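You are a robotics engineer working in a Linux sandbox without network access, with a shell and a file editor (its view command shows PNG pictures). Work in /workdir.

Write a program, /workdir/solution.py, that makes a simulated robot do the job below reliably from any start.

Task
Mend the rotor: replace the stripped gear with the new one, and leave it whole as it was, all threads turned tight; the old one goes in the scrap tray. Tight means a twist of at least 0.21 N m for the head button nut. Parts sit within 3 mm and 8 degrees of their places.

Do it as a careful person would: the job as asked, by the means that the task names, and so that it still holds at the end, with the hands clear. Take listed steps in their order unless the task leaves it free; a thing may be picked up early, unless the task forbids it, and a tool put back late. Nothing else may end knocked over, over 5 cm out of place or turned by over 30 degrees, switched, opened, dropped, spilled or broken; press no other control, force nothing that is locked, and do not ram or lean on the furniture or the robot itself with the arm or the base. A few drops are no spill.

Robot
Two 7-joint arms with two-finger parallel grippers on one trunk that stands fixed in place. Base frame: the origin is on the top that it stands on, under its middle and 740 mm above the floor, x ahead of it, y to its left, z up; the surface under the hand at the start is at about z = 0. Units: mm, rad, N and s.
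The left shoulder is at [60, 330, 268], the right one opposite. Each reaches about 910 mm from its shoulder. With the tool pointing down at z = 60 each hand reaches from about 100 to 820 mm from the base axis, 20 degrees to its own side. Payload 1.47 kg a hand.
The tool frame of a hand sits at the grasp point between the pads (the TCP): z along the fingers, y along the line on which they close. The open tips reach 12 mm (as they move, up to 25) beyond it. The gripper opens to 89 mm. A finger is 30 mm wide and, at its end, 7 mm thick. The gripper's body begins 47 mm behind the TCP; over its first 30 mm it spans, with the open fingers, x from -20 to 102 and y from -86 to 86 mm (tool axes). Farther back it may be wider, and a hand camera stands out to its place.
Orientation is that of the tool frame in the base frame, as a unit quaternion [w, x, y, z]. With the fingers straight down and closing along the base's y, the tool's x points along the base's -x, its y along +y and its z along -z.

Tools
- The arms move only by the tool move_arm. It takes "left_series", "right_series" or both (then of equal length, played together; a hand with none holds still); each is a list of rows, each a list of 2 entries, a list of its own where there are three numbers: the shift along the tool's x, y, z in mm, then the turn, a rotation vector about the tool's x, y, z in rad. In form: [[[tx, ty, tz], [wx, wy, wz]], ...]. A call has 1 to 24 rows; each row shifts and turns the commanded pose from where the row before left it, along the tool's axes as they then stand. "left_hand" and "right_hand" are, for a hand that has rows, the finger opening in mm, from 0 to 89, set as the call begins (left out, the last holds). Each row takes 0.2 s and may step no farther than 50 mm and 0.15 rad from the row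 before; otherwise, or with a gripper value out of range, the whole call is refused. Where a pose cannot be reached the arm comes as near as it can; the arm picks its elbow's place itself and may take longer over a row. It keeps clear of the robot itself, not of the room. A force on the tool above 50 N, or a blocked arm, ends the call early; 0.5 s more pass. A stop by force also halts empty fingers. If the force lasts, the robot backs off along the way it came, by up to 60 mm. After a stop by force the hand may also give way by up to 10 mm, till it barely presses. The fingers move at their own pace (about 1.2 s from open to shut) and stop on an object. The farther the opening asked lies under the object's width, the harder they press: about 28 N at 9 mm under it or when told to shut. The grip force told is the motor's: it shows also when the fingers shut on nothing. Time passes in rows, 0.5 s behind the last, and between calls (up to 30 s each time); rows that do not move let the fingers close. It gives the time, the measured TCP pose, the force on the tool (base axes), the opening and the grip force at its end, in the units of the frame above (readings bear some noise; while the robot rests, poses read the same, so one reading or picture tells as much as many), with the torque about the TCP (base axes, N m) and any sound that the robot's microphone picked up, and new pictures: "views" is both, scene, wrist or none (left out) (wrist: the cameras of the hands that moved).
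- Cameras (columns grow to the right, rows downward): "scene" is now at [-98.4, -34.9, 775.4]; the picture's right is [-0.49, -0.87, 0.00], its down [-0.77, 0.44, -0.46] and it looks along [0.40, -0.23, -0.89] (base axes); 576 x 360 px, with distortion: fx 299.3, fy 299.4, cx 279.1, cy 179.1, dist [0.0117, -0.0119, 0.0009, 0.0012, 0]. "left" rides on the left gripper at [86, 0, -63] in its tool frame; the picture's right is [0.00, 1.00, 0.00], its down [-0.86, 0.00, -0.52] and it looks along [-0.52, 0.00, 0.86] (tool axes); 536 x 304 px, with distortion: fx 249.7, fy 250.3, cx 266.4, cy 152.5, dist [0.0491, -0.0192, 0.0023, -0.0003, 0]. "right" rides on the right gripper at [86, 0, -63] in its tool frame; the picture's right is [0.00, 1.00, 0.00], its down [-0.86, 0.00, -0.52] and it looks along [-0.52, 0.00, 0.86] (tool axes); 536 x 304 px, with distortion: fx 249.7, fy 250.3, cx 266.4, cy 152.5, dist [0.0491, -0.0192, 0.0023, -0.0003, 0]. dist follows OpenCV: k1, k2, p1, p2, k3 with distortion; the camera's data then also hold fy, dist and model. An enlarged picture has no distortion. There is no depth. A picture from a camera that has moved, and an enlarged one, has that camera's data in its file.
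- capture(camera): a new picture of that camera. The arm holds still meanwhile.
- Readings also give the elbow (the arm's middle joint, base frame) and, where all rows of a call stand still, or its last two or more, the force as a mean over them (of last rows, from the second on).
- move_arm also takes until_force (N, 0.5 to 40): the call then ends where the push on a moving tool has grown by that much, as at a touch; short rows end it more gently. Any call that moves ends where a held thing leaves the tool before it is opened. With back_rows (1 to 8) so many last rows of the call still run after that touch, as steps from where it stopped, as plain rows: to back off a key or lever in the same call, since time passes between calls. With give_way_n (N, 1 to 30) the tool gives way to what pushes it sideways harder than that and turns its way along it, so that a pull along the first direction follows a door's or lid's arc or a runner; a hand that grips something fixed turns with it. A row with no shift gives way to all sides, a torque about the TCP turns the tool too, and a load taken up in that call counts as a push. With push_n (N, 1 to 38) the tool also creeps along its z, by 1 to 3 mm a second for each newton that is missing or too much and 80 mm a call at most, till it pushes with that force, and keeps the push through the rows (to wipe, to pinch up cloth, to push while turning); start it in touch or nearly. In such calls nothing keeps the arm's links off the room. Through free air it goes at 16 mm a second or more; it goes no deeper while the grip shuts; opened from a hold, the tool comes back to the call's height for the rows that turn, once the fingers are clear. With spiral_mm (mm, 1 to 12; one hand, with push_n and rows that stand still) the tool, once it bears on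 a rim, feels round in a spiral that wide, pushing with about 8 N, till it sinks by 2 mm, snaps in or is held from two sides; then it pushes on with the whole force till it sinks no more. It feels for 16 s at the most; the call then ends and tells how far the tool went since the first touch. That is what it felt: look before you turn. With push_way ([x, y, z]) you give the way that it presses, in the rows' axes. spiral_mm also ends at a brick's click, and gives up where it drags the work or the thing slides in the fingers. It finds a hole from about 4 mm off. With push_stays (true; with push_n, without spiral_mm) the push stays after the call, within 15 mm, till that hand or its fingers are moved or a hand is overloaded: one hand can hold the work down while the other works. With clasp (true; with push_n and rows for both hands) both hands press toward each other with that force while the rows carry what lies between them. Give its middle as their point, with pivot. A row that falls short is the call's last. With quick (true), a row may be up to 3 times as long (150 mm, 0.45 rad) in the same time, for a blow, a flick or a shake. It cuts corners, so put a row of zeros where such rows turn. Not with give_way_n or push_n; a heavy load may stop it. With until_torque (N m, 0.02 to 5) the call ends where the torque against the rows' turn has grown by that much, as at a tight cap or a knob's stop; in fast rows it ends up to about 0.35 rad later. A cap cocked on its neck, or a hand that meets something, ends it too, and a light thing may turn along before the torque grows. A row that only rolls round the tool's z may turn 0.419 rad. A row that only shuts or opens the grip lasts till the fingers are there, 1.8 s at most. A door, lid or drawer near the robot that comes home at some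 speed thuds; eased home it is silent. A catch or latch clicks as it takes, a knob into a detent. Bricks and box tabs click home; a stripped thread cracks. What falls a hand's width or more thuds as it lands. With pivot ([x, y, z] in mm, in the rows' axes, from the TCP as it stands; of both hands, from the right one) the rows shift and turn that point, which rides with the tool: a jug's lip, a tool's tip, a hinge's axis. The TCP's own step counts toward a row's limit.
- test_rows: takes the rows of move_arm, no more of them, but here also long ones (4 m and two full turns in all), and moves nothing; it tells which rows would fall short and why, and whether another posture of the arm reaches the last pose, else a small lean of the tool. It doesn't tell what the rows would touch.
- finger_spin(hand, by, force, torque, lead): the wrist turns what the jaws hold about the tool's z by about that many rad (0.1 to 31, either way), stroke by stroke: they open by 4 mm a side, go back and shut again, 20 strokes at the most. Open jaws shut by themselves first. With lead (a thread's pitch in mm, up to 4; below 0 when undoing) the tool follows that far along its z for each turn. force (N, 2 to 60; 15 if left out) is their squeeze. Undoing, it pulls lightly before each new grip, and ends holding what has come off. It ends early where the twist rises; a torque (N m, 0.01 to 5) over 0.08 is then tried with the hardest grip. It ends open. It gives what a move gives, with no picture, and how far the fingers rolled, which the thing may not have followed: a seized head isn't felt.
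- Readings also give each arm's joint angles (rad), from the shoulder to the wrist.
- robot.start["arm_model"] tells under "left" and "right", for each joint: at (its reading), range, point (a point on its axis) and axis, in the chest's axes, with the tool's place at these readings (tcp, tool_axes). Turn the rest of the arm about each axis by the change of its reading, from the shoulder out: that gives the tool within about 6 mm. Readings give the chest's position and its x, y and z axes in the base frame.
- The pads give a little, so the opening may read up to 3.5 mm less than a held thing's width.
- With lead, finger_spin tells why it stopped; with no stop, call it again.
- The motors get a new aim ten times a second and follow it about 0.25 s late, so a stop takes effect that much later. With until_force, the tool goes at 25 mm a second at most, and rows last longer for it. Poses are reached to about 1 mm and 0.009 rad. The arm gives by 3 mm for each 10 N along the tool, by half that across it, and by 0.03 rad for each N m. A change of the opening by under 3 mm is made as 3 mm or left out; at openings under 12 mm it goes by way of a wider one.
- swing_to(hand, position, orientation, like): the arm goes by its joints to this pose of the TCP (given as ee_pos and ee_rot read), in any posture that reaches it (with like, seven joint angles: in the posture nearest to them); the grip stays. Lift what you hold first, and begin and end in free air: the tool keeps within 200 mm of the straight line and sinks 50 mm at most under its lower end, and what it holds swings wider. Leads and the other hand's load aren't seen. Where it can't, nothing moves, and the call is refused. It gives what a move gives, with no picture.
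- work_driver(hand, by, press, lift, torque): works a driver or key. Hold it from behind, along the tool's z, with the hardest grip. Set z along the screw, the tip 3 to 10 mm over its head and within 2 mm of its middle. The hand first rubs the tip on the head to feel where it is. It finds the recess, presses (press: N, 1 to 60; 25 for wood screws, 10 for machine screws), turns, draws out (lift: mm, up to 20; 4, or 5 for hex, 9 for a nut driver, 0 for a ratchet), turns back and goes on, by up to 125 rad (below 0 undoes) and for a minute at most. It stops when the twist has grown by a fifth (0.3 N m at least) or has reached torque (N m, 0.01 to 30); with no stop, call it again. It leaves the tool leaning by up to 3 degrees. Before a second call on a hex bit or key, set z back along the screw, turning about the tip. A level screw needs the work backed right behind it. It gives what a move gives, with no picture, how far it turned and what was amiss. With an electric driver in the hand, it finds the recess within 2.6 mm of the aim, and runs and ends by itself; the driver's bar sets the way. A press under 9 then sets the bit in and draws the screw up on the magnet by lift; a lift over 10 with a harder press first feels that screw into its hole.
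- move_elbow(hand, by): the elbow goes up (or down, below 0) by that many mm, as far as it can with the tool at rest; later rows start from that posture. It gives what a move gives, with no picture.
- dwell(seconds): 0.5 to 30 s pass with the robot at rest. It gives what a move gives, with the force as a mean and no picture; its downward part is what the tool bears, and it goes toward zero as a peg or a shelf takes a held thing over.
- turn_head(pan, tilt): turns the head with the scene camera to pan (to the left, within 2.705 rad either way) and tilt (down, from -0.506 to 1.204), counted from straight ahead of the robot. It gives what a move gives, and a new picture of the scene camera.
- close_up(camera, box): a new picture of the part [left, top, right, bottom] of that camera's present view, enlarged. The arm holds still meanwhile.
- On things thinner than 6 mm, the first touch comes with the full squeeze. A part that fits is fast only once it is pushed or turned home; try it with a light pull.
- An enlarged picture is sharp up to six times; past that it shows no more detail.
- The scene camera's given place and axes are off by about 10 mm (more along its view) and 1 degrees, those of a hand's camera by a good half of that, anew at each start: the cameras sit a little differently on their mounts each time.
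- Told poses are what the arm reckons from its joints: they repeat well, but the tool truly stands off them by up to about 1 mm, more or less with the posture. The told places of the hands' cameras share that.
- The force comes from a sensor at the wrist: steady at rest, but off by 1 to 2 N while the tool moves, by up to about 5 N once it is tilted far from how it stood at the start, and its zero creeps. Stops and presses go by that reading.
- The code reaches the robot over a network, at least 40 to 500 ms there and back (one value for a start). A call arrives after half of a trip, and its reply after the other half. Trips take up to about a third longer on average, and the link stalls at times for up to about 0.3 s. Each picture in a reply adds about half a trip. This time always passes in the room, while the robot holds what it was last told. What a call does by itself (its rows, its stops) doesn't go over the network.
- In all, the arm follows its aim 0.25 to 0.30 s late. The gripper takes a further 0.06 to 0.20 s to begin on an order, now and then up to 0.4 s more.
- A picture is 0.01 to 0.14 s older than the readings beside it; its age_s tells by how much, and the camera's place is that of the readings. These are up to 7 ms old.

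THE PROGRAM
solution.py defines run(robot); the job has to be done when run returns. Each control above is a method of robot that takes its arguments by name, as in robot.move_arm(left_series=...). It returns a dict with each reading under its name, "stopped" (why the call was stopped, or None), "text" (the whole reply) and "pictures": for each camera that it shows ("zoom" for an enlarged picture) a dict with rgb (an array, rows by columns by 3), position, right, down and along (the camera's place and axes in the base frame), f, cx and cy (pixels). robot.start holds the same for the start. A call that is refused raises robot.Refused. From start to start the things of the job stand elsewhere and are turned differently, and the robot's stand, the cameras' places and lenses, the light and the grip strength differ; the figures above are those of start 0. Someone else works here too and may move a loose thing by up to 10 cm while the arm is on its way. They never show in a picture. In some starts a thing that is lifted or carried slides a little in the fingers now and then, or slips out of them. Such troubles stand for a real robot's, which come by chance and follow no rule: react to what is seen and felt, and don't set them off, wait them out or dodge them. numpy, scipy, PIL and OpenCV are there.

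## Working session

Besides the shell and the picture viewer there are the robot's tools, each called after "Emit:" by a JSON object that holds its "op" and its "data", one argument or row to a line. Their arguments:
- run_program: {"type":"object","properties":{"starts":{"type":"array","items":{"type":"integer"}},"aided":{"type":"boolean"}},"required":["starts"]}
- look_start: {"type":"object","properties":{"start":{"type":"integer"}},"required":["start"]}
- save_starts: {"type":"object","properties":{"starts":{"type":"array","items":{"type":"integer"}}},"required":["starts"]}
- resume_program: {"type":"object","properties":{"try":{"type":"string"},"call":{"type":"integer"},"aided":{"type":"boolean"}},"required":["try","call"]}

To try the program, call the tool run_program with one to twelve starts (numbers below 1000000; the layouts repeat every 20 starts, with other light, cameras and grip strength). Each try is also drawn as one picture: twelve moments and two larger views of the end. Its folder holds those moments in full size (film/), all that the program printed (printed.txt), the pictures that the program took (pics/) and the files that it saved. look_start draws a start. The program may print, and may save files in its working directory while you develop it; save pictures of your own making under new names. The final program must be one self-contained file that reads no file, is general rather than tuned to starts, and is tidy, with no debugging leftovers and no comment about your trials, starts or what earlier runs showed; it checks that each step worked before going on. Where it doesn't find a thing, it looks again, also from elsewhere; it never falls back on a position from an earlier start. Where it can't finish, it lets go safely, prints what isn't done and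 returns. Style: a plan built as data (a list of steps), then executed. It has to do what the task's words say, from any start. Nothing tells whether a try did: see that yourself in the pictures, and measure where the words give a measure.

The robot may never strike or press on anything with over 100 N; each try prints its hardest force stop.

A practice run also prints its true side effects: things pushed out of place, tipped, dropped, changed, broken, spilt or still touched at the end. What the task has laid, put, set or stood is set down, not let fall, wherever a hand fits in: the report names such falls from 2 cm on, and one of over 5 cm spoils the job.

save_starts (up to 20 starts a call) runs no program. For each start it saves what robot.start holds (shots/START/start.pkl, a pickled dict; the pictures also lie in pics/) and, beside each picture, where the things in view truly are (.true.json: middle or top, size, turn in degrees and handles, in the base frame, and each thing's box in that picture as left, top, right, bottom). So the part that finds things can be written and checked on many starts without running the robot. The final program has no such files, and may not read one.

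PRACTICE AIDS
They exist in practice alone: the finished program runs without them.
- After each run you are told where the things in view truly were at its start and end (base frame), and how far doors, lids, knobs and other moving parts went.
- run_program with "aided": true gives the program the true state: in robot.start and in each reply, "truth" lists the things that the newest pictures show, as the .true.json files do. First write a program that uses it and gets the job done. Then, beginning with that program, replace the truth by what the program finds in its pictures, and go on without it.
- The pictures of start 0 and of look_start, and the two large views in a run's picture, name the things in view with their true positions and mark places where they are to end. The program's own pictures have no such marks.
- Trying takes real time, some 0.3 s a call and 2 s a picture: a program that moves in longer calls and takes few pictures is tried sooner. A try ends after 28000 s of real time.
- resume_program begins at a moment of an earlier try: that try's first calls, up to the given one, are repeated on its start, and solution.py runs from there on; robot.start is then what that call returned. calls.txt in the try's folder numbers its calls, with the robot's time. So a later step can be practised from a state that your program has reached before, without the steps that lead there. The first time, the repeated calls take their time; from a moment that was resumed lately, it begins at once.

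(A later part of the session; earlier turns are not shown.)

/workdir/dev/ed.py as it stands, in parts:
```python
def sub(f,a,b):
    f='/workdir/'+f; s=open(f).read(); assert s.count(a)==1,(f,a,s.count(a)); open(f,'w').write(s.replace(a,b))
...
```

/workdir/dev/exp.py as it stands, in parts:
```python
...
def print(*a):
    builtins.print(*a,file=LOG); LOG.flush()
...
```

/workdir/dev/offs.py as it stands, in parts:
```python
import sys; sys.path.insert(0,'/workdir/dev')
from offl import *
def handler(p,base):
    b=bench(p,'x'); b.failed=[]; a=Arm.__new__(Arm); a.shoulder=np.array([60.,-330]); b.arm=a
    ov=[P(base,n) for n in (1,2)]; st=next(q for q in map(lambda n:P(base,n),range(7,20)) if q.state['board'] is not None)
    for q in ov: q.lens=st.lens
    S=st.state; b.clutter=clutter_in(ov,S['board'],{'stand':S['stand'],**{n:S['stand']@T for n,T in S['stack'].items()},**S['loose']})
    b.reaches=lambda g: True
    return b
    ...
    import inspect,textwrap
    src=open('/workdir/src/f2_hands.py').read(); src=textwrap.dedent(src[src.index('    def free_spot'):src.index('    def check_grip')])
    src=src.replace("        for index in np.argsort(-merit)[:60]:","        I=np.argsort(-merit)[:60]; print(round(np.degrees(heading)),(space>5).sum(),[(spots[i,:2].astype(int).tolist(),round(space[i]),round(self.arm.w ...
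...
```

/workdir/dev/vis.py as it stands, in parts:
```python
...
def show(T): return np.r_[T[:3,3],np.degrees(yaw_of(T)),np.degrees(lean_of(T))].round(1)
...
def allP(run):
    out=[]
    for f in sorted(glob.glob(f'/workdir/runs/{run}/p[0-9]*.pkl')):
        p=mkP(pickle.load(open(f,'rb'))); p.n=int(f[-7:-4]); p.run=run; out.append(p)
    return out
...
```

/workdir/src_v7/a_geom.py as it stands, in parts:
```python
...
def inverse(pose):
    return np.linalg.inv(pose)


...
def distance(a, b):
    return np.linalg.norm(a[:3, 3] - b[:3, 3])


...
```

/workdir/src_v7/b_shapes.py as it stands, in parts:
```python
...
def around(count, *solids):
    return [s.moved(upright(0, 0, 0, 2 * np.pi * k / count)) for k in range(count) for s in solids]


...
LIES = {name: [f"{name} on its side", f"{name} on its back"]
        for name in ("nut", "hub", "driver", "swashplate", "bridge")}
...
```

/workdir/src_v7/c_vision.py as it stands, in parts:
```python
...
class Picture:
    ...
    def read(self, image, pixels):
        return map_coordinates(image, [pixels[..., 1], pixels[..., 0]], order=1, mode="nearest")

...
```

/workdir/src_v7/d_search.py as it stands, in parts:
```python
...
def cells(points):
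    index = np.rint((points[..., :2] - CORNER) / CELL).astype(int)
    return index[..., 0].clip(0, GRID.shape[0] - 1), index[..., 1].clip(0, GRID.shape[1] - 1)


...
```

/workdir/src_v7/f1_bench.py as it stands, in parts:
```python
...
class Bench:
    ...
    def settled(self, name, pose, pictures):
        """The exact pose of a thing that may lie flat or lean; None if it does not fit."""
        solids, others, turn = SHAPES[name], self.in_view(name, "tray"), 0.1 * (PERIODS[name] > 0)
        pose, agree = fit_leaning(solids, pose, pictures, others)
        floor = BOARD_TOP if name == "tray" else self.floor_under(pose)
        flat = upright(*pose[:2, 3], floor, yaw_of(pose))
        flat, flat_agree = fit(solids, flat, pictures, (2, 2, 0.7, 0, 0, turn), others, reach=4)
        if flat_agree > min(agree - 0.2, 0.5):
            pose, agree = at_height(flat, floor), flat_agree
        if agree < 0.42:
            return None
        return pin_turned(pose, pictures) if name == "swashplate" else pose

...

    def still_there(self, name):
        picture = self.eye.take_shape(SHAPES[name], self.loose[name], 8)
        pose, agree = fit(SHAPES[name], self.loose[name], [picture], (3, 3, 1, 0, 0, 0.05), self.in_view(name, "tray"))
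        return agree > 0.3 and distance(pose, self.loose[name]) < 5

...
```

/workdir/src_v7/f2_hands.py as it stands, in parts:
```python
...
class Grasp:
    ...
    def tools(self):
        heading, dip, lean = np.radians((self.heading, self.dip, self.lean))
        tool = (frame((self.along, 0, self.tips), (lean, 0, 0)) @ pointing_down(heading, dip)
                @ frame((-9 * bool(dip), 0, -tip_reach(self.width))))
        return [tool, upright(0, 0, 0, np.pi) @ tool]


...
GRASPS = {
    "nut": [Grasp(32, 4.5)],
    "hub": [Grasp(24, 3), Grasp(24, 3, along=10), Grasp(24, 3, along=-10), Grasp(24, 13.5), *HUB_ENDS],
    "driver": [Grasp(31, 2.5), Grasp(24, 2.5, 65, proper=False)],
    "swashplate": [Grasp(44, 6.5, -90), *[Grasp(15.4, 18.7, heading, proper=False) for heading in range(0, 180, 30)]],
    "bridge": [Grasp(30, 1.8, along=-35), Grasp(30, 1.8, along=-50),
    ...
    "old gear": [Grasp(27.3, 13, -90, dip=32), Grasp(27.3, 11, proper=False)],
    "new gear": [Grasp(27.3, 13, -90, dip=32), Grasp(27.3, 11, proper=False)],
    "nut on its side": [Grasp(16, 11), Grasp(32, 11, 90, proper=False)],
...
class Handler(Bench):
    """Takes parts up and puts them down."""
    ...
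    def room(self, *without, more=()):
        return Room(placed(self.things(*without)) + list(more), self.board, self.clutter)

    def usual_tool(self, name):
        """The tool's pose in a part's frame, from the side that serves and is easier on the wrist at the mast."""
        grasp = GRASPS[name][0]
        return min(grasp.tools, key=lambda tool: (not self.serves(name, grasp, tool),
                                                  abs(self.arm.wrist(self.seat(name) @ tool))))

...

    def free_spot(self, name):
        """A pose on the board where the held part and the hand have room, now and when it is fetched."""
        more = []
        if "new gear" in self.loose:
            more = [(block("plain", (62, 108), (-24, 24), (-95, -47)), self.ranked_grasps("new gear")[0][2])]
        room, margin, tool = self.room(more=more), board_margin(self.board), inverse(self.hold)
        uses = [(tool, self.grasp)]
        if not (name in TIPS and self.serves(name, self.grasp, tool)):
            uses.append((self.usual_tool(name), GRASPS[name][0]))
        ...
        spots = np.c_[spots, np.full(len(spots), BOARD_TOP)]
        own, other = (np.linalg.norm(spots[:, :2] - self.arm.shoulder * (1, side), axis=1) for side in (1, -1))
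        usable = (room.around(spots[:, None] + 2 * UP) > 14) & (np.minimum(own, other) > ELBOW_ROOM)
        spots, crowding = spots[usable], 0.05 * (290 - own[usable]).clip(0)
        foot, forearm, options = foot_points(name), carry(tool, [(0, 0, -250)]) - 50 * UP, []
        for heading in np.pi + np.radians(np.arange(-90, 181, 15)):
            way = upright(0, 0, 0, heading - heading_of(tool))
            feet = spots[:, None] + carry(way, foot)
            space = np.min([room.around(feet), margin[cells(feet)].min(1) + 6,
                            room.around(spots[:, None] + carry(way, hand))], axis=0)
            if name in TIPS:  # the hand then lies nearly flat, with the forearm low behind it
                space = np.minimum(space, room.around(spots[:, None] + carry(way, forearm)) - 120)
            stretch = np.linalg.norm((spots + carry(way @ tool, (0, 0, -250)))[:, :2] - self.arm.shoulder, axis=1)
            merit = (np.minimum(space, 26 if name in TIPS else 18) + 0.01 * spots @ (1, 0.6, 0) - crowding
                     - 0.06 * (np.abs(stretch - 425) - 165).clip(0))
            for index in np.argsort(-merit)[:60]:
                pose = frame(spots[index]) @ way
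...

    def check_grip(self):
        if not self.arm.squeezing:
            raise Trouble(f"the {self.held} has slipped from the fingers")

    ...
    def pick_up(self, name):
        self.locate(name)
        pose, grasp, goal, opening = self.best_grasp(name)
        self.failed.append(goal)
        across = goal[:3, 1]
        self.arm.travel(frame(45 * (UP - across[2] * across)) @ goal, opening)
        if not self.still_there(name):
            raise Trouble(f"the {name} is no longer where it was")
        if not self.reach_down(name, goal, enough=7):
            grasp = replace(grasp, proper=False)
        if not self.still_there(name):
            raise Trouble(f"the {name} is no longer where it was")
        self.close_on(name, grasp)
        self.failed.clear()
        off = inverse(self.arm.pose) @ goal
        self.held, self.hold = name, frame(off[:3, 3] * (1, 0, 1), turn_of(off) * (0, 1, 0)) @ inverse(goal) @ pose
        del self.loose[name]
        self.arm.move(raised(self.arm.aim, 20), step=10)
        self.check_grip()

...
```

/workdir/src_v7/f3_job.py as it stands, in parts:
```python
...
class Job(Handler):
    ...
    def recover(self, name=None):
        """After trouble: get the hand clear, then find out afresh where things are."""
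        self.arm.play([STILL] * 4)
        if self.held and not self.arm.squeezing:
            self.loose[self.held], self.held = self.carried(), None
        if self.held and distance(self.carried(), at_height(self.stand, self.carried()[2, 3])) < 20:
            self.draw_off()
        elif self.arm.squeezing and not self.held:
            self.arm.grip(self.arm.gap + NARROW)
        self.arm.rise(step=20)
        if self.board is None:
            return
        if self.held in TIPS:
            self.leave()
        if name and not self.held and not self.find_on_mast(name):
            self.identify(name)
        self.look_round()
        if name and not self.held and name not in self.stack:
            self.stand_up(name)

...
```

View /workdir/runs/054_start132/film.png

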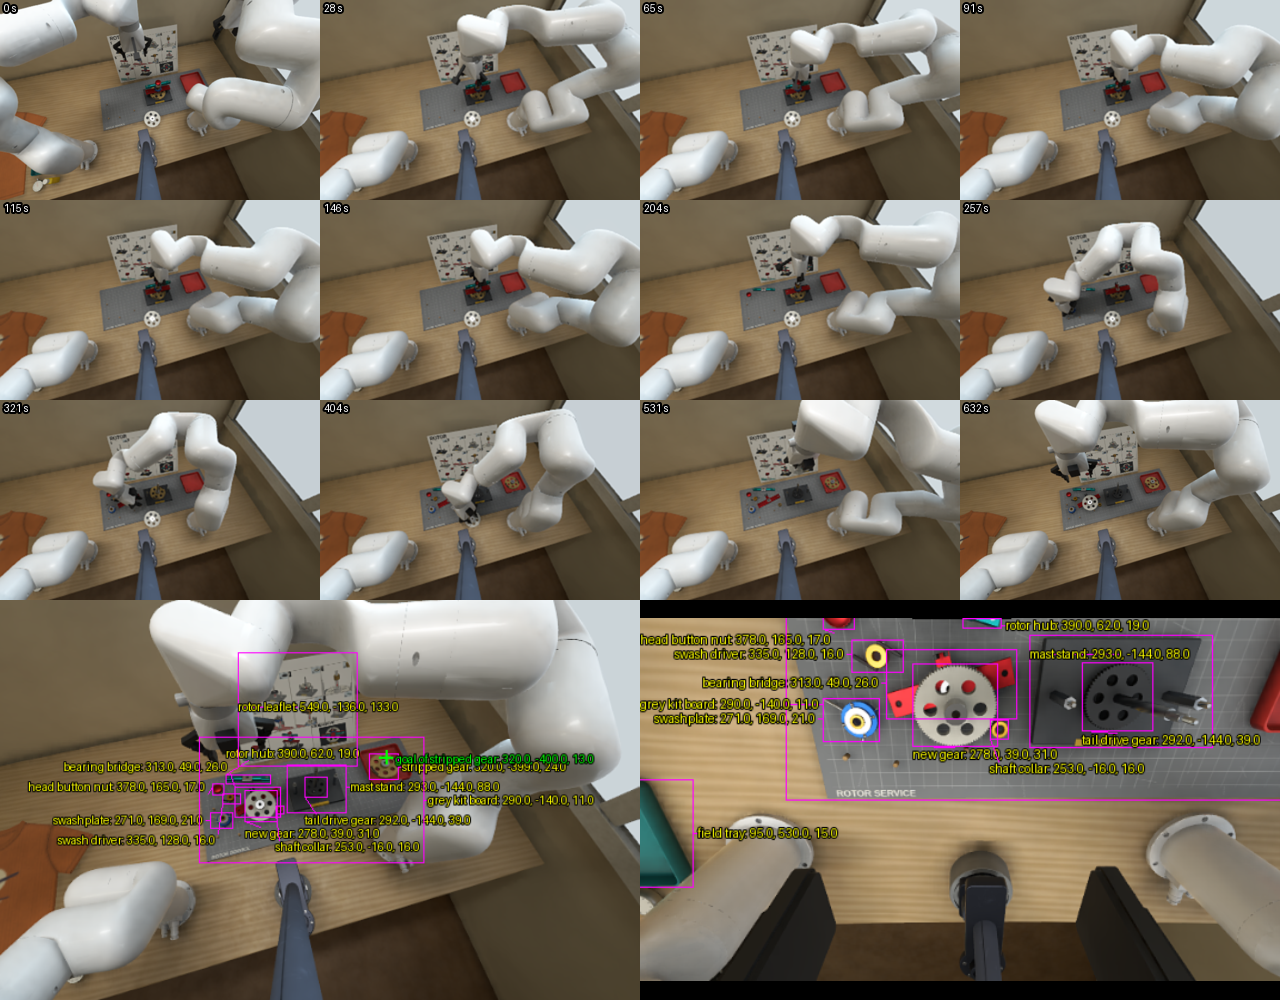

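```bash
cd /workdir && python3 - <<'E'
import sys; sys.path.insert(0,'dev')
from ed import *
sub('src/f1_bench.py','''        if flat_agree > min(agree - 0.2, 0.5):''','''        if flat_agree > agree - 0.2 or flat_agree > 0.5 and not name.endswith("gear"):''')
sub('src/f1_bench.py','''    def still_there(self, name):''','''    def still_there(self, name, least=0.3):''')
sub('src/f1_bench.py','''        return agree > 0.3 and distance(pose, self.loose[name]) < 5''','''        return agree > least and distance(pose, self.loose[name]) < 5''')
sub('src/f2_hands.py','''            grasp = replace(grasp, proper=False)
        if not self.still_there(name):''','''            grasp = replace(grasp, proper=False)
        if not self.still_there(name, least=0.1):  # little of it shows, and that lies in the hand's shadow''')
sub('src/f2_hands.py','''            space = np.min([room.around(feet), margin[cells(feet)].min(1) + 6,''','''            space = np.min([room.around(feet), margin[cells(feet)].min(1) + (36 if name == "new gear" else 6),''')
sub('src/f3_job.py','''        if name and not self.held and name not in self.stack:''','''        if name in LIES and not self.held and name not in self.stack:''')
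E
cat > /tmp/t3.py <<'E'
import sys; sys.path.insert(0,'/workdir/dev')
from offs import *
import textwrap
src=open('/workdir/src/f2_hands.py').read(); src=textwrap.dedent(src[src.index('    def free_spot'):src.index('    def check_grip')])
exec(src.replace('def free_spot','def old_spot').replace('(36 if','(6 if'))
for d in sorted(glob.glob('/workdir/runs/054_*'))+sorted(glob.glob('/workdir/runs/045_*')):
    run=d.split('/')[-1]
    p=next((q for q in allP(run) if q.state['held']=='new gear'),None)
    if p is None: continue
    out=[]
    for g in GRASPS['new gear'][:2]:
      for f in (old_spot,Handler.free_spot):
        b=handler(p,run); b.held='new gear'; b.grasp=g; b.hold=inverse(g.tools[0])
        if not g.dip: pass
        else: b.hold=inverse(b.usual_tool('new gear'))
        try: out.append(show(f(b,'new gear'))[[0,1,3]].round().tolist())
        except Trouble as e: out.append(None)
    print(run,len(b.loose),out,flush=True)
E
python3 /tmp/t3.py
```

```text
054_start121 8 [[360.0, -262.0, 165.0], [366.0, -262.0, 165.0], [348.0, -268.0, 150.0], [348.0, -268.0, 150.0]]
054_start122 8 [[264.0, 86.0, -0.0], [264.0, 86.0, -0.0], [270.0, 80.0, -45.0], [270.0, 80.0, -45.0]]
054_start123 8 [[210.0, -40.0, -45.0], [198.0, -40.0, -45.0], [210.0, -40.0, -45.0], [198.0, -40.0, -60.0]]
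054_start124 8 [[264.0, 194.0, -90.0], [174.0, 116.0, -45.0], [264.0, 194.0, -75.0], [264.0, 194.0, -75.0]]
054_start125 8 [[192.0, -40.0, -45.0], [174.0, -40.0, -15.0], [192.0, -40.0, -45.0], [180.0, -40.0, -60.0]]
054_start126 8 [[300.0, 38.0, -30.0], [300.0, 38.0, -30.0], [300.0, 38.0, -90.0], [300.0, 38.0, -90.0]]
054_start127 8 [[366.0, -280.0, -15.0], [174.0, -94.0, -45.0], [258.0, 128.0, -75.0], [174.0, -94.0, -45.0]]
054_start128 8 [[372.0, -262.0, -0.0], [174.0, -22.0, -45.0], [264.0, 134.0, -60.0], [174.0, -22.0, -45.0]]
054_start129 8 [[258.0, 86.0, -0.0], [258.0, 86.0, -0.0], [258.0, 86.0, -45.0], [258.0, 86.0, -45.0]]
054_start130 8 [[210.0, -46.0, -30.0], [198.0, -46.0, -30.0], [204.0, -40.0, -45.0], [198.0, -40.0, -60.0]]
054_start131 8 [[264.0, 92.0, -60.0], [264.0, 92.0, -60.0], [264.0, 92.0, -60.0], [264.0, 92.0, -60.0]]
054_start132 8 [None, [174.0, -22.0, -45.0], None, [174.0, -22.0, -45.0]]
045_start115 8 [[264.0, 86.0, -0.0], [264.0, 86.0, -0.0], [264.0, 86.0, -45.0], [264.0, 86.0, -45.0]]
045_start116 8 [[366.0, -262.0, -15.0], [372.0, -256.0, -15.0], [264.0, 152.0, -90.0], [174.0, 68.0, -75.0]]
045_start118 8 [[300.0, 164.0, -105.0], [300.0, 164.0, -105.0], [300.0, 164.0, -75.0], [300.0, 164.0, -75.0]]
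045_start119 8 [[258.0, 56.0, -45.0], [258.0, 56.0, -45.0], [258.0, 56.0, -45.0], [258.0, 56.0, -45.0]]
045_start120 8 [[306.0, 26.0, -30.0], [306.0, 26.0, -30.0], [300.0, 32.0, -75.0], [300.0, 32.0, -75.0]]
```

```bash
cd /workdir && n=$(grep -n "touched down too early" runs/054_start126/log.txt | head -1 | cut -d: -f1); sed -n "$((n-32)),$((n+3))p" runs/054_start126/log.txt | sed 's/^ *//; s/  */ /g' | cut -c1-170; ./build.sh dev; cat build.sh
```

```text
pic 19
fit 15s/1p agree 0.76 d[ 0. -0.2 -0. ] w[ 0. 0. -0.1] -> [ 302.9 -149.9 9.1 -94.3 0. ]
< rotor_in_place True 
> reach_down bridge [ 305.7 -115. 106.1 85.8 180. ]
#132 t291.0 move_ n3 d[ -0. -0.2 133.9] w[0. 0. 0.] {'until_force': 5} p[305.9,-114.8,106.7] F[0.1,0.3,-0.1] Mz0.0 gap44.0/0.1 q[0.9,-0.3,-0.2,2.7,-0.1,0.7,-0.7] 
< reach_down True 
#133 t294.0 move_ n8 d[0. 0. 0.] w[0. 0. 0.] {'give_way_n': 2,'right_hand': 19.0} p[305.9,-114.8,106.9] F[0.2,0.4,-0.3] Mz-0.01 gap30.0/27.6 q[0.9,-0.3,-0.2,2.7,-0.1,0.7,
> draw_off
#134 t299.4 move_ n3 d[ -0.3 0. -97. ] w[-0. 0. 0.] {'until_force': 9} p[306.1,-115.4,203.3] F[-0.2,0.3,-1.5] Mz0.0 gap30.0/28.0 q[0.9,-0.5,-0.2,2.6,-0.1,1.1,-0.7] 
~ bridge [ 304.5 -151.1 175. -94. ] tilt 0
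< draw_off held bridge [ 303.4 -150.5 175.6 -94.2 0. ] err [-1.2 0.6 0.6] -0.2
< take_off held bridge [ 303.4 -150.5 175.6 -94.2 0. ] err [-1.2 0.6 0.6] -0.2
< get_hold held bridge [ 303.4 -150.5 175.6 -94.2 0. ] err [-1.2 0.6 0.6] -0.2
> free_spot bridge
#135 t299.4 test_rows cpu2.1
< free_spot [180. -82. 9. -90.1 0. ] held bridge [ 303.4 -150.5 175.6 -94.2 0. ] err [-1.2 0.6 -0.4] -0.2
> set_down [180. -82. 9. -90.1 0. ]
> carry_to [180.2 -46.8 79.7 90. 179.8]
#136 t305.7 move_ n14 d[ 63.2 -128.3 124. ] w[-0. 0. -0.07] p[180.0,-47.7,78.6] F[0.3,0.3,-1.1] Mz0.01 gap30.0/28.0 q[1.1,-0.3,0.1,2.8,0.1,0.6,-0.5] 
~ bridge [180.5 -83. 44. -90. ] tilt 3
DRIFT bridge [-0.2 0.6 6.7] tilt 3 yaw -0
#137 t306.7 move_ n1 d[ 0.1 0. -0.3] w[-0. -0. -0.] p[180.3,-47.6,78.8] F[0.3,0.5,-1.1] Mz0.01 gap30.0/27.6 q[1.1,-0.3,0.1,2.8,0.1,0.6,-0.5] 
DRIFT bridge [-0.3 1.4 6.9] tilt 3 yaw -0
< carry_to held bridge [180.1 -82.7 50.9 -89.8 0.3] err [-1.4 0.3 6.9] 0.2
> check_hold
#138 t306.7 close_up 
pic 20
fit 6s/1p agree 0.67 d[0.1 0.3 3.2] w[ 0. -2. -0.] -> [180.5 -82.7 54.1 -89.8 1.8]
< check_hold True held bridge [180.1 -82.7 50.9 -89.8 0.3] err [-1.4 0.3 6.9] 0.2
#139 t309.7 move_ n10 d[ 0.2 -0. 72.9] w[ 0. 0. -0.] {'until_force': 2.5} p[180.3,-47.6,42.8] F[0.0,0.7,-1.4] Mz0.0 gap30.0/27.7 q[1.0,-0.1,0.1,2.8,0.0,0.4,-0.4] STOP sto
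~ bridge [180.5 -83. 9. -90. ] tilt 3
DRIFT bridge [-0.3 0.4 5.9] tilt 3 yaw -0
RAISED Trouble('the bridge touched down too early')
RAISED Trouble('the bridge touched down too early')
> recover bridge
#140 t311.2 move_ n4 d[0. 0. 0.] w[0. 0. 0.] p[180.4,-47.5,42.9] F[-0.1,0.6,-1.4] Mz0.0 gap30.0/27.9 q[1.0,-0.1,0.1,2.8,0.0,0.4,-0.4] 
1818 solution.py
#!/bin/bash
cd /workdir; cat src/[a-f]*.py > solution.py
[ "$1" = dev ] && cat dev/hooks.py $2 >> solution.py
python3 -c "import ast;ast.parse(open('/workdir/solution.py').read())" && wc -l solution.py
```

Emit:
{"op": "run_program", "data": {
  "starts": [130,132,133,134,135,136,137,138,139,140,141,142],
  "aided": true
}}

```text
start 130: the program ran to its end; ended at 941 s after 536 calls; force stops 0; side effects: none; picture: runs/055_start130/film.png
truly, at the start (base frame, mm): mast stand middle [255.0, -191.0, 88.0], turned -67.0 degrees; tail drive gear middle [255.0, -191.0, 39.0], turned -67.0 degrees; new gear middle [148.0, 47.0, 20.0], turned -170.0 degrees; bearing bridge middle [266.0, -186.0, 96.0], turned -67.0 degrees; swashplate middle [266.0, -186.0, 105.0], turned -67.0 degrees; swash driver middle [255.0, -191.0, 124.0], turned -67.0 degrees; rotor hub middle [255.0, -191.0, 145.0], turned -67.0 degrees; head button nut middle [255.0, -191.0, 163.0], turned -67.0 degrees; stripped gear middle [255.0, -191.0, 54.0], turned -67.0 degrees; scrap top [320.0, -400.0, 13.0], turned -90.0 degrees; rotor leaflet middle [558.0, -115.0, 133.0], turned -86.0 degrees; grey kit board middle [290.0, -140.0, 11.0], turned -90.0 degrees; scrap tray middle [320.0, -400.0, 22.0], turned -90.0 degrees
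truly, at the end (base frame, mm): mast stand middle [254.0, -191.0, 88.0], turned -67.0 degrees; tail drive gear middle [254.0, -191.0, 39.0], turned -67.0 degrees; new gear middle [254.0, -190.0, 54.0], turned 173.0 degrees; bearing bridge middle [266.0, -186.0, 96.0], turned -68.0 degrees; swashplate middle [266.0, -186.0, 105.0], turned -68.0 degrees; swash driver middle [254.0, -190.0, 124.0], turned -67.0 degrees; rotor hub middle [254.0, -190.0, 145.0], turned -67.0 degrees; head button nut middle [254.0, -191.0, 163.0], turned 73.0 degrees; stripped gear middle [320.0, -399.0, 24.0], turned -135.0 degrees; scrap top [320.0, -400.0, 13.0], turned -90.0 degrees; scrap tray middle [320.0, -400.0, 22.0], turned -90.0 degrees; grey kit board middle [290.0, -140.0, 11.0], turned -90.0 degrees; rotor leaflet middle [558.0, -115.0, 133.0], turned -86.0 degrees
set_aside nut: stopped in row 24 (right hand): the held thing left the tool; the commanded pose is now the measured one
set_aside hub: the hub has slipped from the fingers
mount bridge: the bridge is no longer where it was
The nut is tight at 0.34 N m.
The rotor is mended.
t 941.3 calls 536 pics 119

start 132: the program ran to its end; ended at 834 s after 458 calls; force stops 0; side effects: none; picture: runs/055_start132/film.png
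truly, at the start (base frame, mm): mast stand middle [293.0, -144.0, 88.0], turned -91.0 degrees; tail drive gear middle [293.0, -144.0, 39.0], turned -91.0 degrees; new gear middle [142.0, -69.0, 19.0], turned -117.0 degrees; bearing bridge middle [305.0, -144.0, 96.0], turned -91.0 degrees; swashplate middle [305.0, -144.0, 105.0], turned -91.0 degrees; swash driver middle [293.0, -144.0, 124.0], turned -91.0 degrees; rotor hub middle [293.0, -144.0, 145.0], turned -91.0 degrees; head button nut middle [293.0, -144.0, 163.0], turned -91.0 degrees; stripped gear middle [293.0, -144.0, 54.0], turned -91.0 degrees; scrap top [320.0, -400.0, 13.0], turned -90.0 degrees; rotor leaflet middle [549.0, -136.0, 133.0], turned -91.0 degrees; grey kit board middle [290.0, -140.0, 11.0], turned -90.0 degrees; scrap tray middle [320.0, -400.0, 22.0], turned -90.0 degrees
truly, at the end (base frame, mm): mast stand middle [292.0, -144.0, 88.0], turned -91.0 degrees; tail drive gear middle [292.0, -144.0, 39.0], turned -91.0 degrees; new gear middle [293.0, -144.0, 54.0], turned -151.0 degrees; bearing bridge middle [305.0, -144.0, 96.0], turned -91.0 degrees; swashplate middle [304.0, -144.0, 105.0], turned -91.0 degrees; swash driver middle [293.0, -145.0, 124.0], turned -91.0 degrees; rotor hub middle [293.0, -145.0, 145.0], turned -91.0 degrees; head button nut middle [292.0, -144.0, 163.0], turned 5.0 degrees; stripped gear middle [320.0, -399.0, 24.0], turned -135.0 degrees; scrap top [320.0, -400.0, 13.0], turned -90.0 degrees; scrap tray middle [320.0, -400.0, 22.0], turned -90.0 degrees; rotor leaflet middle [549.0, -136.0, 133.0], turned -91.0 degrees; grey kit board middle [290.0, -140.0, 11.0], turned -90.0 degrees
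The nut is tight at 0.31 N m.
The rotor is mended.
t 834.3 calls 458 pics 93

start 133: the program ran to its end; ended at 913 s after 483 calls; force stops 0; side effects: none; picture: runs/055_start133/film.png
truly, at the start (base frame, mm): mast stand middle [280.0, -182.0, 88.0], turned -111.0 degrees; tail drive gear middle [280.0, -182.0, 39.0], turned -111.0 degrees; new gear middle [139.0, 4.0, 18.0], turned 4.0 degrees; bearing bridge middle [292.0, -187.0, 96.0], turned -111.0 degrees; swashplate middle [291.0, -187.0, 105.0], turned -111.0 degrees; swash driver middle [280.0, -182.0, 124.0], turned -111.0 degrees; rotor hub middle [280.0, -182.0, 145.0], turned -111.0 degrees; head button nut middle [280.0, -182.0, 163.0], turned -111.0 degrees; stripped gear middle [280.0, -182.0, 54.0], turned -111.0 degrees; scrap top [320.0, -400.0, 13.0], turned -90.0 degrees; rotor leaflet middle [555.0, -164.0, 133.0], turned -88.0 degrees; scrap tray middle [320.0, -400.0, 22.0], turned -90.0 degrees; grey kit board middle [290.0, -140.0, 11.0], turned -90.0 degrees
truly, at the end (base frame, mm): mast stand middle [280.0, -183.0, 88.0], turned -111.0 degrees; tail drive gear middle [280.0, -183.0, 39.0], turned -111.0 degrees; new gear middle [280.0, -183.0, 54.0], turned -50.0 degrees; bearing bridge middle [292.0, -187.0, 96.0], turned -111.0 degrees; swashplate middle [291.0, -187.0, 105.0], turned -111.0 degrees; swash driver middle [280.0, -183.0, 124.0], turned -111.0 degrees; rotor hub middle [280.0, -182.0, 145.0], turned -111.0 degrees; head button nut middle [280.0, -183.0, 163.0], turned -3.0 degrees; stripped gear middle [320.0, -400.0, 24.0], turned -135.0 degrees; scrap top [320.0, -400.0, 13.0], turned -90.0 degrees; scrap tray middle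 [320.0, -400.0, 22.0], turned -90.0 degrees; rotor leaflet middle [555.0, -164.0, 133.0], turned -88.0 degrees; grey kit board middle [290.0, -140.0, 11.0], turned -90.0 degrees
mount collar: the collar is no longer where it was
The nut is tight at 0.33 N m.
The rotor is mended.
t 913.3 calls 483 pics 103

start 134: the program ran to its end; ended at 895 s after 445 calls; force stops 0; side effects: none; picture: runs/055_start134/film.png
truly, at the start (base frame, mm): mast stand middle [293.0, -175.0, 88.0], turned -125.0 degrees; tail drive gear middle [293.0, -175.0, 39.0], turned -125.0 degrees; new gear middle [162.0, 47.0, 20.0], turned -120.0 degrees; bearing bridge middle [303.0, -183.0, 96.0], turned -125.0 degrees; swashplate middle [303.0, -182.0, 105.0], turned -125.0 degrees; swash driver middle [293.0, -175.0, 124.0], turned -125.0 degrees; rotor hub middle [293.0, -175.0, 145.0], turned -125.0 degrees; head button nut middle [293.0, -175.0, 163.0], turned -125.0 degrees; stripped gear middle [293.0, -175.0, 54.0], turned -125.0 degrees; scrap top [316.0, -391.0, 13.0], turned -90.0 degrees; rotor leaflet middle [556.0, -161.0, 133.0], turned -90.0 degrees; grey kit board middle [285.0, -131.0, 11.0], turned -90.0 degrees; scrap tray middle [316.0, -391.0, 22.0], turned -90.0 degrees
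truly, at the end (base frame, mm): mast stand middle [293.0, -175.0, 88.0], turned -125.0 degrees; tail drive gear middle [293.0, -175.0, 39.0], turned -125.0 degrees; new gear middle [293.0, -176.0, 54.0], turned 175.0 degrees; bearing bridge middle [303.0, -182.0, 96.0], turned -125.0 degrees; swashplate middle [303.0, -182.0, 105.0], turned -124.0 degrees; swash driver middle [293.0, -175.0, 124.0], turned -125.0 degrees; rotor hub middle [294.0, -175.0, 145.0], turned -125.0 degrees; head button nut middle [293.0, -175.0, 163.0], turned -20.0 degrees; stripped gear middle [317.0, -391.0, 24.0], turned -135.0 degrees; scrap top [316.0, -391.0, 13.0], turned -90.0 degrees; scrap tray middle [316.0, -391.0, 22.0], turned -90.0 degrees; rotor leaflet middle [556.0, -161.0, 133.0], turned -90.0 degrees; grey kit board middle [285.0, -131.0, 11.0], turned -90.0 degrees
The nut is tight at 0.31 N m.
The rotor is mended.
t 894.5 calls 445 pics 91

start 135: the program ran to its end; ended at 957 s after 441 calls; force stops 0; side effects: none; picture: runs/055_start135/film.png
truly, at the start (base frame, mm): mast stand middle [265.0, -186.0, 88.0], turned -79.0 degrees; tail drive gear middle [265.0, -186.0, 39.0], turned -79.0 degrees; new gear middle [155.0, 25.0, 20.0], turned -13.0 degrees; bearing bridge middle [278.0, -183.0, 96.0], turned -79.0 degrees; swashplate middle [277.0, -183.0, 105.0], turned -79.0 degrees; swash driver middle [265.0, -186.0, 124.0], turned -79.0 degrees; rotor hub middle [265.0, -186.0, 145.0], turned -79.0 degrees; head button nut middle [265.0, -186.0, 163.0], turned -79.0 degrees; stripped gear middle [265.0, -186.0, 54.0], turned -79.0 degrees; scrap top [320.0, -400.0, 13.0], turned -90.0 degrees; scrap tray middle [320.0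, -400.0, 22.0], turned -90.0 degrees; rotor leaflet middle [556.0, -108.0, 133.0], turned -91.0 degrees; grey kit board middle [290.0, -140.0, 11.0], turned -90.0 degrees
truly, at the end (base frame, mm): mast stand middle [265.0, -185.0, 88.0], turned -79.0 degrees; tail drive gear middle [265.0, -185.0, 39.0], turned -79.0 degrees; new gear middle [266.0, -185.0, 54.0], turned -18.0 degrees; bearing bridge middle [278.0, -183.0, 96.0], turned -78.0 degrees; swashplate middle [277.0, -183.0, 105.0], turned -78.0 degrees; swash driver middle [266.0, -186.0, 124.0], turned -79.0 degrees; rotor hub middle [266.0, -186.0, 145.0], turned -79.0 degrees; head button nut middle [265.0, -185.0, 163.0], turned 34.0 degrees; stripped gear middle [320.0, -399.0, 24.0], turned -135.0 degrees; scrap top [320.0, -400.0, 13.0], turned -90.0 degrees; scrap tray middle [320.0, -400.0, 22.0], turned -90.0 degrees; grey kit board middle [290.0, -140.0, 11.0], turned -90.0 degrees; rotor leaflet middle [556.0, -108.0, 133.0], turned -91.0 degrees
The nut is tight at 0.31 N m.
The rotor is mended.
t 957.0 calls 441 pics 91

start 136: the program ran to its end; ended at 804 s after 462 calls; force stops 0; side effects: none; picture: runs/055_start136/film.png
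truly, at the start (base frame, mm): mast stand middle [265.0, -180.0, 88.0], turned -116.0 degrees; tail drive gear middle [265.0, -180.0, 39.0], turned -116.0 degrees; new gear middle [158.0, 93.0, 20.0], turned 73.0 degrees; bearing bridge middle [276.0, -186.0, 96.0], turned -116.0 degrees; swashplate middle [275.0, -186.0, 105.0], turned -116.0 degrees; swash driver middle [265.0, -180.0, 124.0], turned -116.0 degrees; rotor hub middle [265.0, -180.0, 145.0], turned -116.0 degrees; head button nut middle [265.0, -180.0, 163.0], turned -116.0 degrees; stripped gear middle [265.0, -180.0, 54.0], turned -116.0 degrees; scrap top [320.0, -400.0, 13.0], turned -90.0 degrees; rotor leaflet middle [554.0, -208.0, 133.0], turned -90.0 degrees; grey kit board middle [290.0, -140.0, 11.0], turned -90.0 degrees; scrap tray middle [320.0, -400.0, 22.0], turned -90.0 degrees
truly, at the end (base frame, mm): mast stand middle [265.0, -180.0, 88.0], turned -116.0 degrees; tail drive gear middle [265.0, -180.0, 39.0], turned -116.0 degrees; new gear middle [264.0, -180.0, 54.0], turned 4.0 degrees; bearing bridge middle [276.0, -185.0, 96.0], turned -116.0 degrees; swashplate middle [275.0, -186.0, 105.0], turned -116.0 degrees; swash driver middle [264.0, -180.0, 124.0], turned -116.0 degrees; rotor hub middle [265.0, -180.0, 145.0], turned -116.0 degrees; head button nut middle [265.0, -180.0, 163.0], turned -2.0 degrees; stripped gear middle [321.0, -400.0, 24.0], turned -135.0 degrees; scrap top [320.0, -400.0, 13.0], turned -90.0 degrees; scrap tray middle [320.0, -400.0, 22.0], turned -90.0 degrees; rotor leaflet middle [554.0, -208.0, 133.0], turned -90.0 degrees; grey kit board middle [290.0, -140.0, 11.0], turned -90.0 degrees
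The nut is tight at 0.32 N m.
The rotor is mended.
t 804.4 calls 462 pics 91

start 137: the program ran to its end; ended at 916 s after 445 calls; force stops 0; side effects: none; picture: runs/055_start137/film.png
truly, at the start (base frame, mm): mast stand middle [247.0, -186.0, 88.0], turned -108.0 degrees; tail drive gear middle [247.0, -186.0, 39.0], turned -107.0 degrees; new gear middle [173.0, 76.0, 20.0], turned -121.0 degrees; bearing bridge middle [259.0, -189.0, 96.0], turned -107.0 degrees; swashplate middle [259.0, -189.0, 105.0], turned -107.0 degrees; swash driver middle [247.0, -186.0, 124.0], turned -107.0 degrees; rotor hub middle [247.0, -186.0, 145.0], turned -107.0 degrees; head button nut middle [247.0, -186.0, 163.0], turned -108.0 degrees; stripped gear middle [247.0, -186.0, 54.0], turned -107.0 degrees; rotor leaflet middle [548.0, -217.0, 133.0], turned -91.0 degrees; scrap tray middle [311.0, -389.0, 22.0], turned -89.0 degrees; grey kit board middle [276.0, -129.0, 11.0], turned -89.0 degrees
truly, at the end (base frame, mm): mast stand middle [248.0, -186.0, 88.0], turned -108.0 degrees; tail drive gear middle [248.0, -186.0, 39.0], turned -108.0 degrees; new gear middle [248.0, -185.0, 54.0], turned -168.0 degrees; bearing bridge middle [260.0, -189.0, 96.0], turned -107.0 degrees; swashplate middle [259.0, -189.0, 105.0], turned -107.0 degrees; swash driver middle [248.0, -186.0, 124.0], turned -108.0 degrees; rotor hub middle [248.0, -186.0, 145.0], turned -108.0 degrees; head button nut middle [248.0, -186.0, 163.0], turned -13.0 degrees; stripped gear middle [312.0, -389.0, 24.0], turned -134.0 degrees; scrap top [311.0, -389.0, 13.0], turned -89.0 degrees; scrap tray middle [311.0, -389.0, 22.0], turned -89.0 degrees; rotor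 leaflet middle [548.0, -217.0, 133.0], turned -91.0 degrees; grey kit board middle [277.0, -130.0, 11.0], turned -89.0 degrees
The nut is tight at 0.31 N m.
The rotor is mended.
t 916.3 calls 445 pics 93

start 138: the program ran to its end; ended at 810 s after 435 calls; force stops 0; side effects: none; picture: runs/055_start138/film.png
truly, at the start (base frame, mm): mast stand middle [308.0, -146.0, 88.0], turned -79.0 degrees; tail drive gear middle [308.0, -146.0, 39.0], turned -79.0 degrees; new gear middle [274.0, 154.0, 20.0], turned -19.0 degrees; bearing bridge middle [320.0, -143.0, 96.0], turned -79.0 degrees; swashplate middle [320.0, -143.0, 105.0], turned -79.0 degrees; swash driver middle [308.0, -146.0, 124.0], turned -79.0 degrees; rotor hub middle [308.0, -146.0, 145.0], turned -79.0 degrees; head button nut middle [308.0, -146.0, 163.0], turned -79.0 degrees; stripped gear middle [308.0, -146.0, 54.0], turned -79.0 degrees; scrap top [320.0, -350.0, 13.0], turned -90.0 degrees; rotor leaflet middle [558.0, -45.0, 133.0], turned -93.0 degrees; grey kit board middle [290.0, -90.0, 11.0], turned -90.0 degrees; scrap tray middle [320.0, -350.0, 22.0], turned -90.0 degrees
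truly, at the end (base frame, mm): mast stand middle [308.0, -146.0, 88.0], turned -79.0 degrees; tail drive gear middle [308.0, -146.0, 39.0], turned -79.0 degrees; new gear middle [309.0, -146.0, 54.0], turned -79.0 degrees; bearing bridge middle [320.0, -143.0, 96.0], turned -78.0 degrees; swashplate middle [320.0, -143.0, 105.0], turned -78.0 degrees; swash driver middle [308.0, -146.0, 124.0], turned -79.0 degrees; rotor hub middle [309.0, -145.0, 145.0], turned -79.0 degrees; head button nut middle [308.0, -146.0, 163.0], turned 38.0 degrees; stripped gear middle [320.0, -350.0, 24.0], turned -135.0 degrees; scrap top [320.0, -350.0, 13.0], turned -90.0 degrees; scrap tray middle [320.0, -350.0, 22.0], turned -90.0 degrees; grey kit board middle [290.0, -90.0, 11.0], turned -90.0 degrees; rotor leaflet middle [558.0, -45.0, 133.0], turned -93.0 degrees; field tray middle [95.0, 580.0, 15.0], turned 0.0 degrees
The nut is tight at 0.31 N m.
The rotor is mended.
t 810.3 calls 435 pics 91

start 139: the program ran to its end; ended at 821 s after 437 calls; force stops 0; side effects: none; picture: runs/055_start139/film.png
truly, at the start (base frame, mm): mast stand middle [311.0, -185.0, 88.0], turned -64.0 degrees; tail drive gear middle [311.0, -185.0, 39.0], turned -64.0 degrees; new gear middle [147.0, 20.0, 20.0], turned -4.0 degrees; bearing bridge middle [322.0, -180.0, 96.0], turned -64.0 degrees; swashplate middle [322.0, -180.0, 105.0], turned -64.0 degrees; swash driver middle [311.0, -185.0, 124.0], turned -64.0 degrees; rotor hub middle [311.0, -185.0, 145.0], turned -64.0 degrees; head button nut middle [311.0, -185.0, 163.0], turned -64.0 degrees; stripped gear middle [311.0, -185.0, 54.0], turned -64.0 degrees; scrap top [312.0, -428.0, 13.0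], turned -90.0 degrees; rotor leaflet middle [546.0, -146.0, 133.0], turned -89.0 degrees; scrap tray middle [312.0, -428.0, 22.0], turned -90.0 degrees; grey kit board middle [282.0, -168.0, 11.0], turned -90.0 degrees
truly, at the end (base frame, mm): mast stand middle [311.0, -185.0, 88.0], turned -64.0 degrees; tail drive gear middle [311.0, -185.0, 39.0], turned -64.0 degrees; new gear middle [311.0, -185.0, 54.0], turned -4.0 degrees; bearing bridge middle [323.0, -180.0, 96.0], turned -64.0 degrees; swashplate middle [322.0, -181.0, 105.0], turned -65.0 degrees; swash driver middle [311.0, -186.0, 124.0], turned -63.0 degrees; rotor hub middle [311.0, -185.0, 145.0], turned -64.0 degrees; head button nut middle [311.0, -185.0, 163.0], turned 35.0 degrees; stripped gear middle [312.0, -429.0, 24.0], turned -135.0 degrees; scrap top [312.0, -428.0, 13.0], turned -90.0 degrees; scrap tray middle [312.0, -428.0, 22.0], turned -90.0 degrees; rotor leaflet middle [546.0, -146.0, 133.0], turned -89.0 degrees; grey kit board middle [282.0, -168.0, 11.0], turned -90.0 degrees
The nut is tight at 0.31 N m.
The rotor is mended.
t 821.3 calls 437 pics 91

start 140: the program ran to its end; ended at 1175 s after 596 calls; force stops 0; side effects: none; picture: runs/055_start140/film.png
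truly, at the start (base frame, mm): mast stand middle [282.0, -247.0, 88.0], turned -72.0 degrees; tail drive gear middle [282.0, -247.0, 39.0], turned -72.0 degrees; new gear middle [198.0, -52.0, 20.0], turned -43.0 degrees; bearing bridge middle [294.0, -243.0, 96.0], turned -72.0 degrees; swashplate middle [294.0, -244.0, 105.0], turned -72.0 degrees; swash driver middle [282.0, -247.0, 124.0], turned -72.0 degrees; rotor hub middle [282.0, -247.0, 145.0], turned -72.0 degrees; head button nut middle [282.0, -247.0, 163.0], turned -72.0 degrees; stripped gear middle [282.0, -247.0, 54.0], turned -72.0 degrees; scrap top [317.0, -430.0, 13.0], turned -90.0 degrees; rotor leaflet middle [553.0, -145.0, 133.0], turned -93.0 degrees; grey kit board middle [287.0, -169.0, 11.0], turned -90.0 degrees; scrap tray middle [317.0, -430.0, 22.0], turned -90.0 degrees
truly, at the end (base frame, mm): mast stand middle [282.0, -247.0, 88.0], turned -72.0 degrees; tail drive gear middle [282.0, -247.0, 39.0], turned -72.0 degrees; new gear middle [282.0, -248.0, 54.0], turned -72.0 degrees; bearing bridge middle [295.0, -243.0, 96.0], turned -72.0 degrees; swashplate middle [294.0, -244.0, 105.0], turned -72.0 degrees; swash driver middle [283.0, -247.0, 124.0], turned -72.0 degrees; rotor hub middle [283.0, -248.0, 145.0], turned -73.0 degrees; head button nut middle [282.0, -247.0, 163.0], turned 53.0 degrees; stripped gear middle [318.0, -430.0, 24.0], turned -138.0 degrees; scrap top [317.0, -430.0, 13.0], turned -90.0 degrees; scrap tray middle [317.0, -430.0, 22.0], turned -90.0 degrees; grey kit board middle [287.0, -169.0, 11.0], turned -90.0 degrees; rotor leaflet middle [553.0, -145.0, 133.0], turned -93.0 degrees
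set_aside nut: stopped in row 24 (right hand): the held thing left the tool; the commanded pose is now the measured one
mount collar: the collar is no longer where it was
mount driver: stopped in row 13 (right hand): the held thing left the tool; the commanded pose is now the measured one
The nut is tight at 0.31 N m.
The rotor is mended.
t 1175.1 calls 596 pics 127

start 141: the program ran to its end; ended at 825 s after 446 calls; force stops 0; side effects: none; picture: runs/055_start141/film.png
truly, at the start (base frame, mm): mast stand middle [301.0, -149.0, 88.0], turned -146.0 degrees; tail drive gear middle [301.0, -149.0, 39.0], turned -146.0 degrees; new gear middle [131.0, 58.0, 18.0], turned 106.0 degrees; bearing bridge middle [308.0, -159.0, 96.0], turned -146.0 degrees; swashplate middle [308.0, -159.0, 105.0], turned -146.0 degrees; swash driver middle [301.0, -149.0, 124.0], turned -146.0 degrees; rotor hub middle [301.0, -149.0, 145.0], turned -146.0 degrees; head button nut middle [301.0, -149.0, 163.0], turned -146.0 degrees; stripped gear middle [301.0, -149.0, 54.0], turned -146.0 degrees; scrap top [314.0, -401.0, 13.0], turned -90.0 degrees; rotor leaflet middle [548.0, -120.0, 133.0], turned -92.0 degrees; grey kit board middle [286.0, -141.0, 11.0], turned -90.0 degrees
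truly, at the end (base frame, mm): mast stand middle [302.0, -149.0, 88.0], turned -146.0 degrees; tail drive gear middle [302.0, -149.0, 39.0], turned -146.0 degrees; new gear middle [301.0, -149.0, 54.0], turned -146.0 degrees; bearing bridge middle [308.0, -159.0, 96.0], turned -145.0 degrees; swashplate middle [309.0, -159.0, 105.0], turned -145.0 degrees; swash driver middle [302.0, -149.0, 124.0], turned -145.0 degrees; rotor hub middle [302.0, -149.0, 145.0], turned -146.0 degrees; head button nut middle [302.0, -149.0, 163.0], turned -47.0 degrees; stripped gear middle [313.0, -401.0, 24.0], turned 45.0 degrees; scrap top [314.0, -401.0, 13.0], turned -90.0 degrees; scrap tray middle [314.0, -401.0, 22.0], turned -90.0 degrees; grey kit board middle [286.0, -141.0, 11.0], turned -90.0 degrees; rotor leaflet middle [548.0, -120.0, 133.0], turned -92.0 degrees
The nut is tight at 0.31 N m.
The rotor is mended.
t 824.9 calls 446 pics 91

start 142: the program ran to its end; ended at 321 s after 147 calls; force stops 0; side effects: none; picture: runs/055_start142/film.png
truly, at the start (base frame, mm): mast stand middle [270.0, -166.0, 88.0], turned -87.0 degrees; tail drive gear middle [270.0, -166.0, 39.0], turned -87.0 degrees; new gear middle [171.0, -7.0, 20.0], turned -94.0 degrees; bearing bridge middle [282.0, -165.0, 96.0], turned -87.0 degrees; swashplate middle [282.0, -165.0, 105.0], turned -87.0 degrees; swash driver middle [270.0, -166.0, 124.0], turned -87.0 degrees; rotor hub middle [270.0, -166.0, 145.0], turned -87.0 degrees; head button nut middle [270.0, -166.0, 163.0], turned -87.0 degrees; stripped gear middle [270.0, -166.0, 54.0], turned -87.0 degrees; scrap top [320.0, -400.0, 13.0], turned -90.0 degrees; rotor leaflet middle [554.0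, -130.0, 133.0], turned -91.0 degrees; scrap tray middle [320.0, -400.0, 22.0], turned -90.0 degrees; grey kit board middle [290.0, -140.0, 11.0], turned -90.0 degrees
truly, at the end (base frame, mm): mast stand middle [270.0, -166.0, 88.0], turned -87.0 degrees; tail drive gear middle [270.0, -166.0, 39.0], turned -87.0 degrees; new gear middle [171.0, -7.0, 20.0], turned -94.0 degrees; bearing bridge middle [282.0, -166.0, 96.0], turned -87.0 degrees; swashplate middle [281.0, -166.0, 105.0], turned -87.0 degrees; swash driver middle [269.0, -166.0, 124.0], turned -108.0 degrees; rotor hub middle [341.0, -44.0, 21.0], turned -73.0 degrees; head button nut middle [378.0, 164.0, 17.0], turned -49.0 degrees; stripped gear middle [270.0, -166.0, 54.0], turned -87.0 degrees; scrap top [320.0, -400.0, 13.0], turned -90.0 degrees; rotor leaflet middle [554.0, -130.0, 133.0], turned -91.0 degrees; grey kit board middle [290.0, -140.0, 11.0], turned -90.0 degrees; field tray middle [95.0, 530.0, 15.0], turned 0.0 degrees
set_aside hub: stopped in row 6 (right hand): the held thing left the tool; the commanded pose is now the measured one
set_aside hub: there is no room for the hub on its side
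set_aside hub: there is no room for the hub on its side
set_aside hub: there is no room for the hub on its side
set_aside hub: there is no room for the hub on its side
set_aside hub: there is no room for the hub on its side
set_aside hub: there is no room for the hub on its side
set_aside hub: there is no room for the hub on its side
set_aside hub: there is no room for the hub on its side
set_aside hub: there is no room for the hub on its side
set_aside hub: there is no room for the hub on its side
set_aside hub: there is no room for the hub on its side
Not done: set_aside hub; set_aside driver; set_aside swashplate; set_aside bridge; set_aside collar; scrap old gear; mount new gear; mount collar; mount bridge; mount swashplate; mount driver; mount hub; start_thread nut; screw_down nut; tighten nut; inspect.
t 321.4 calls 147 pics 22
```

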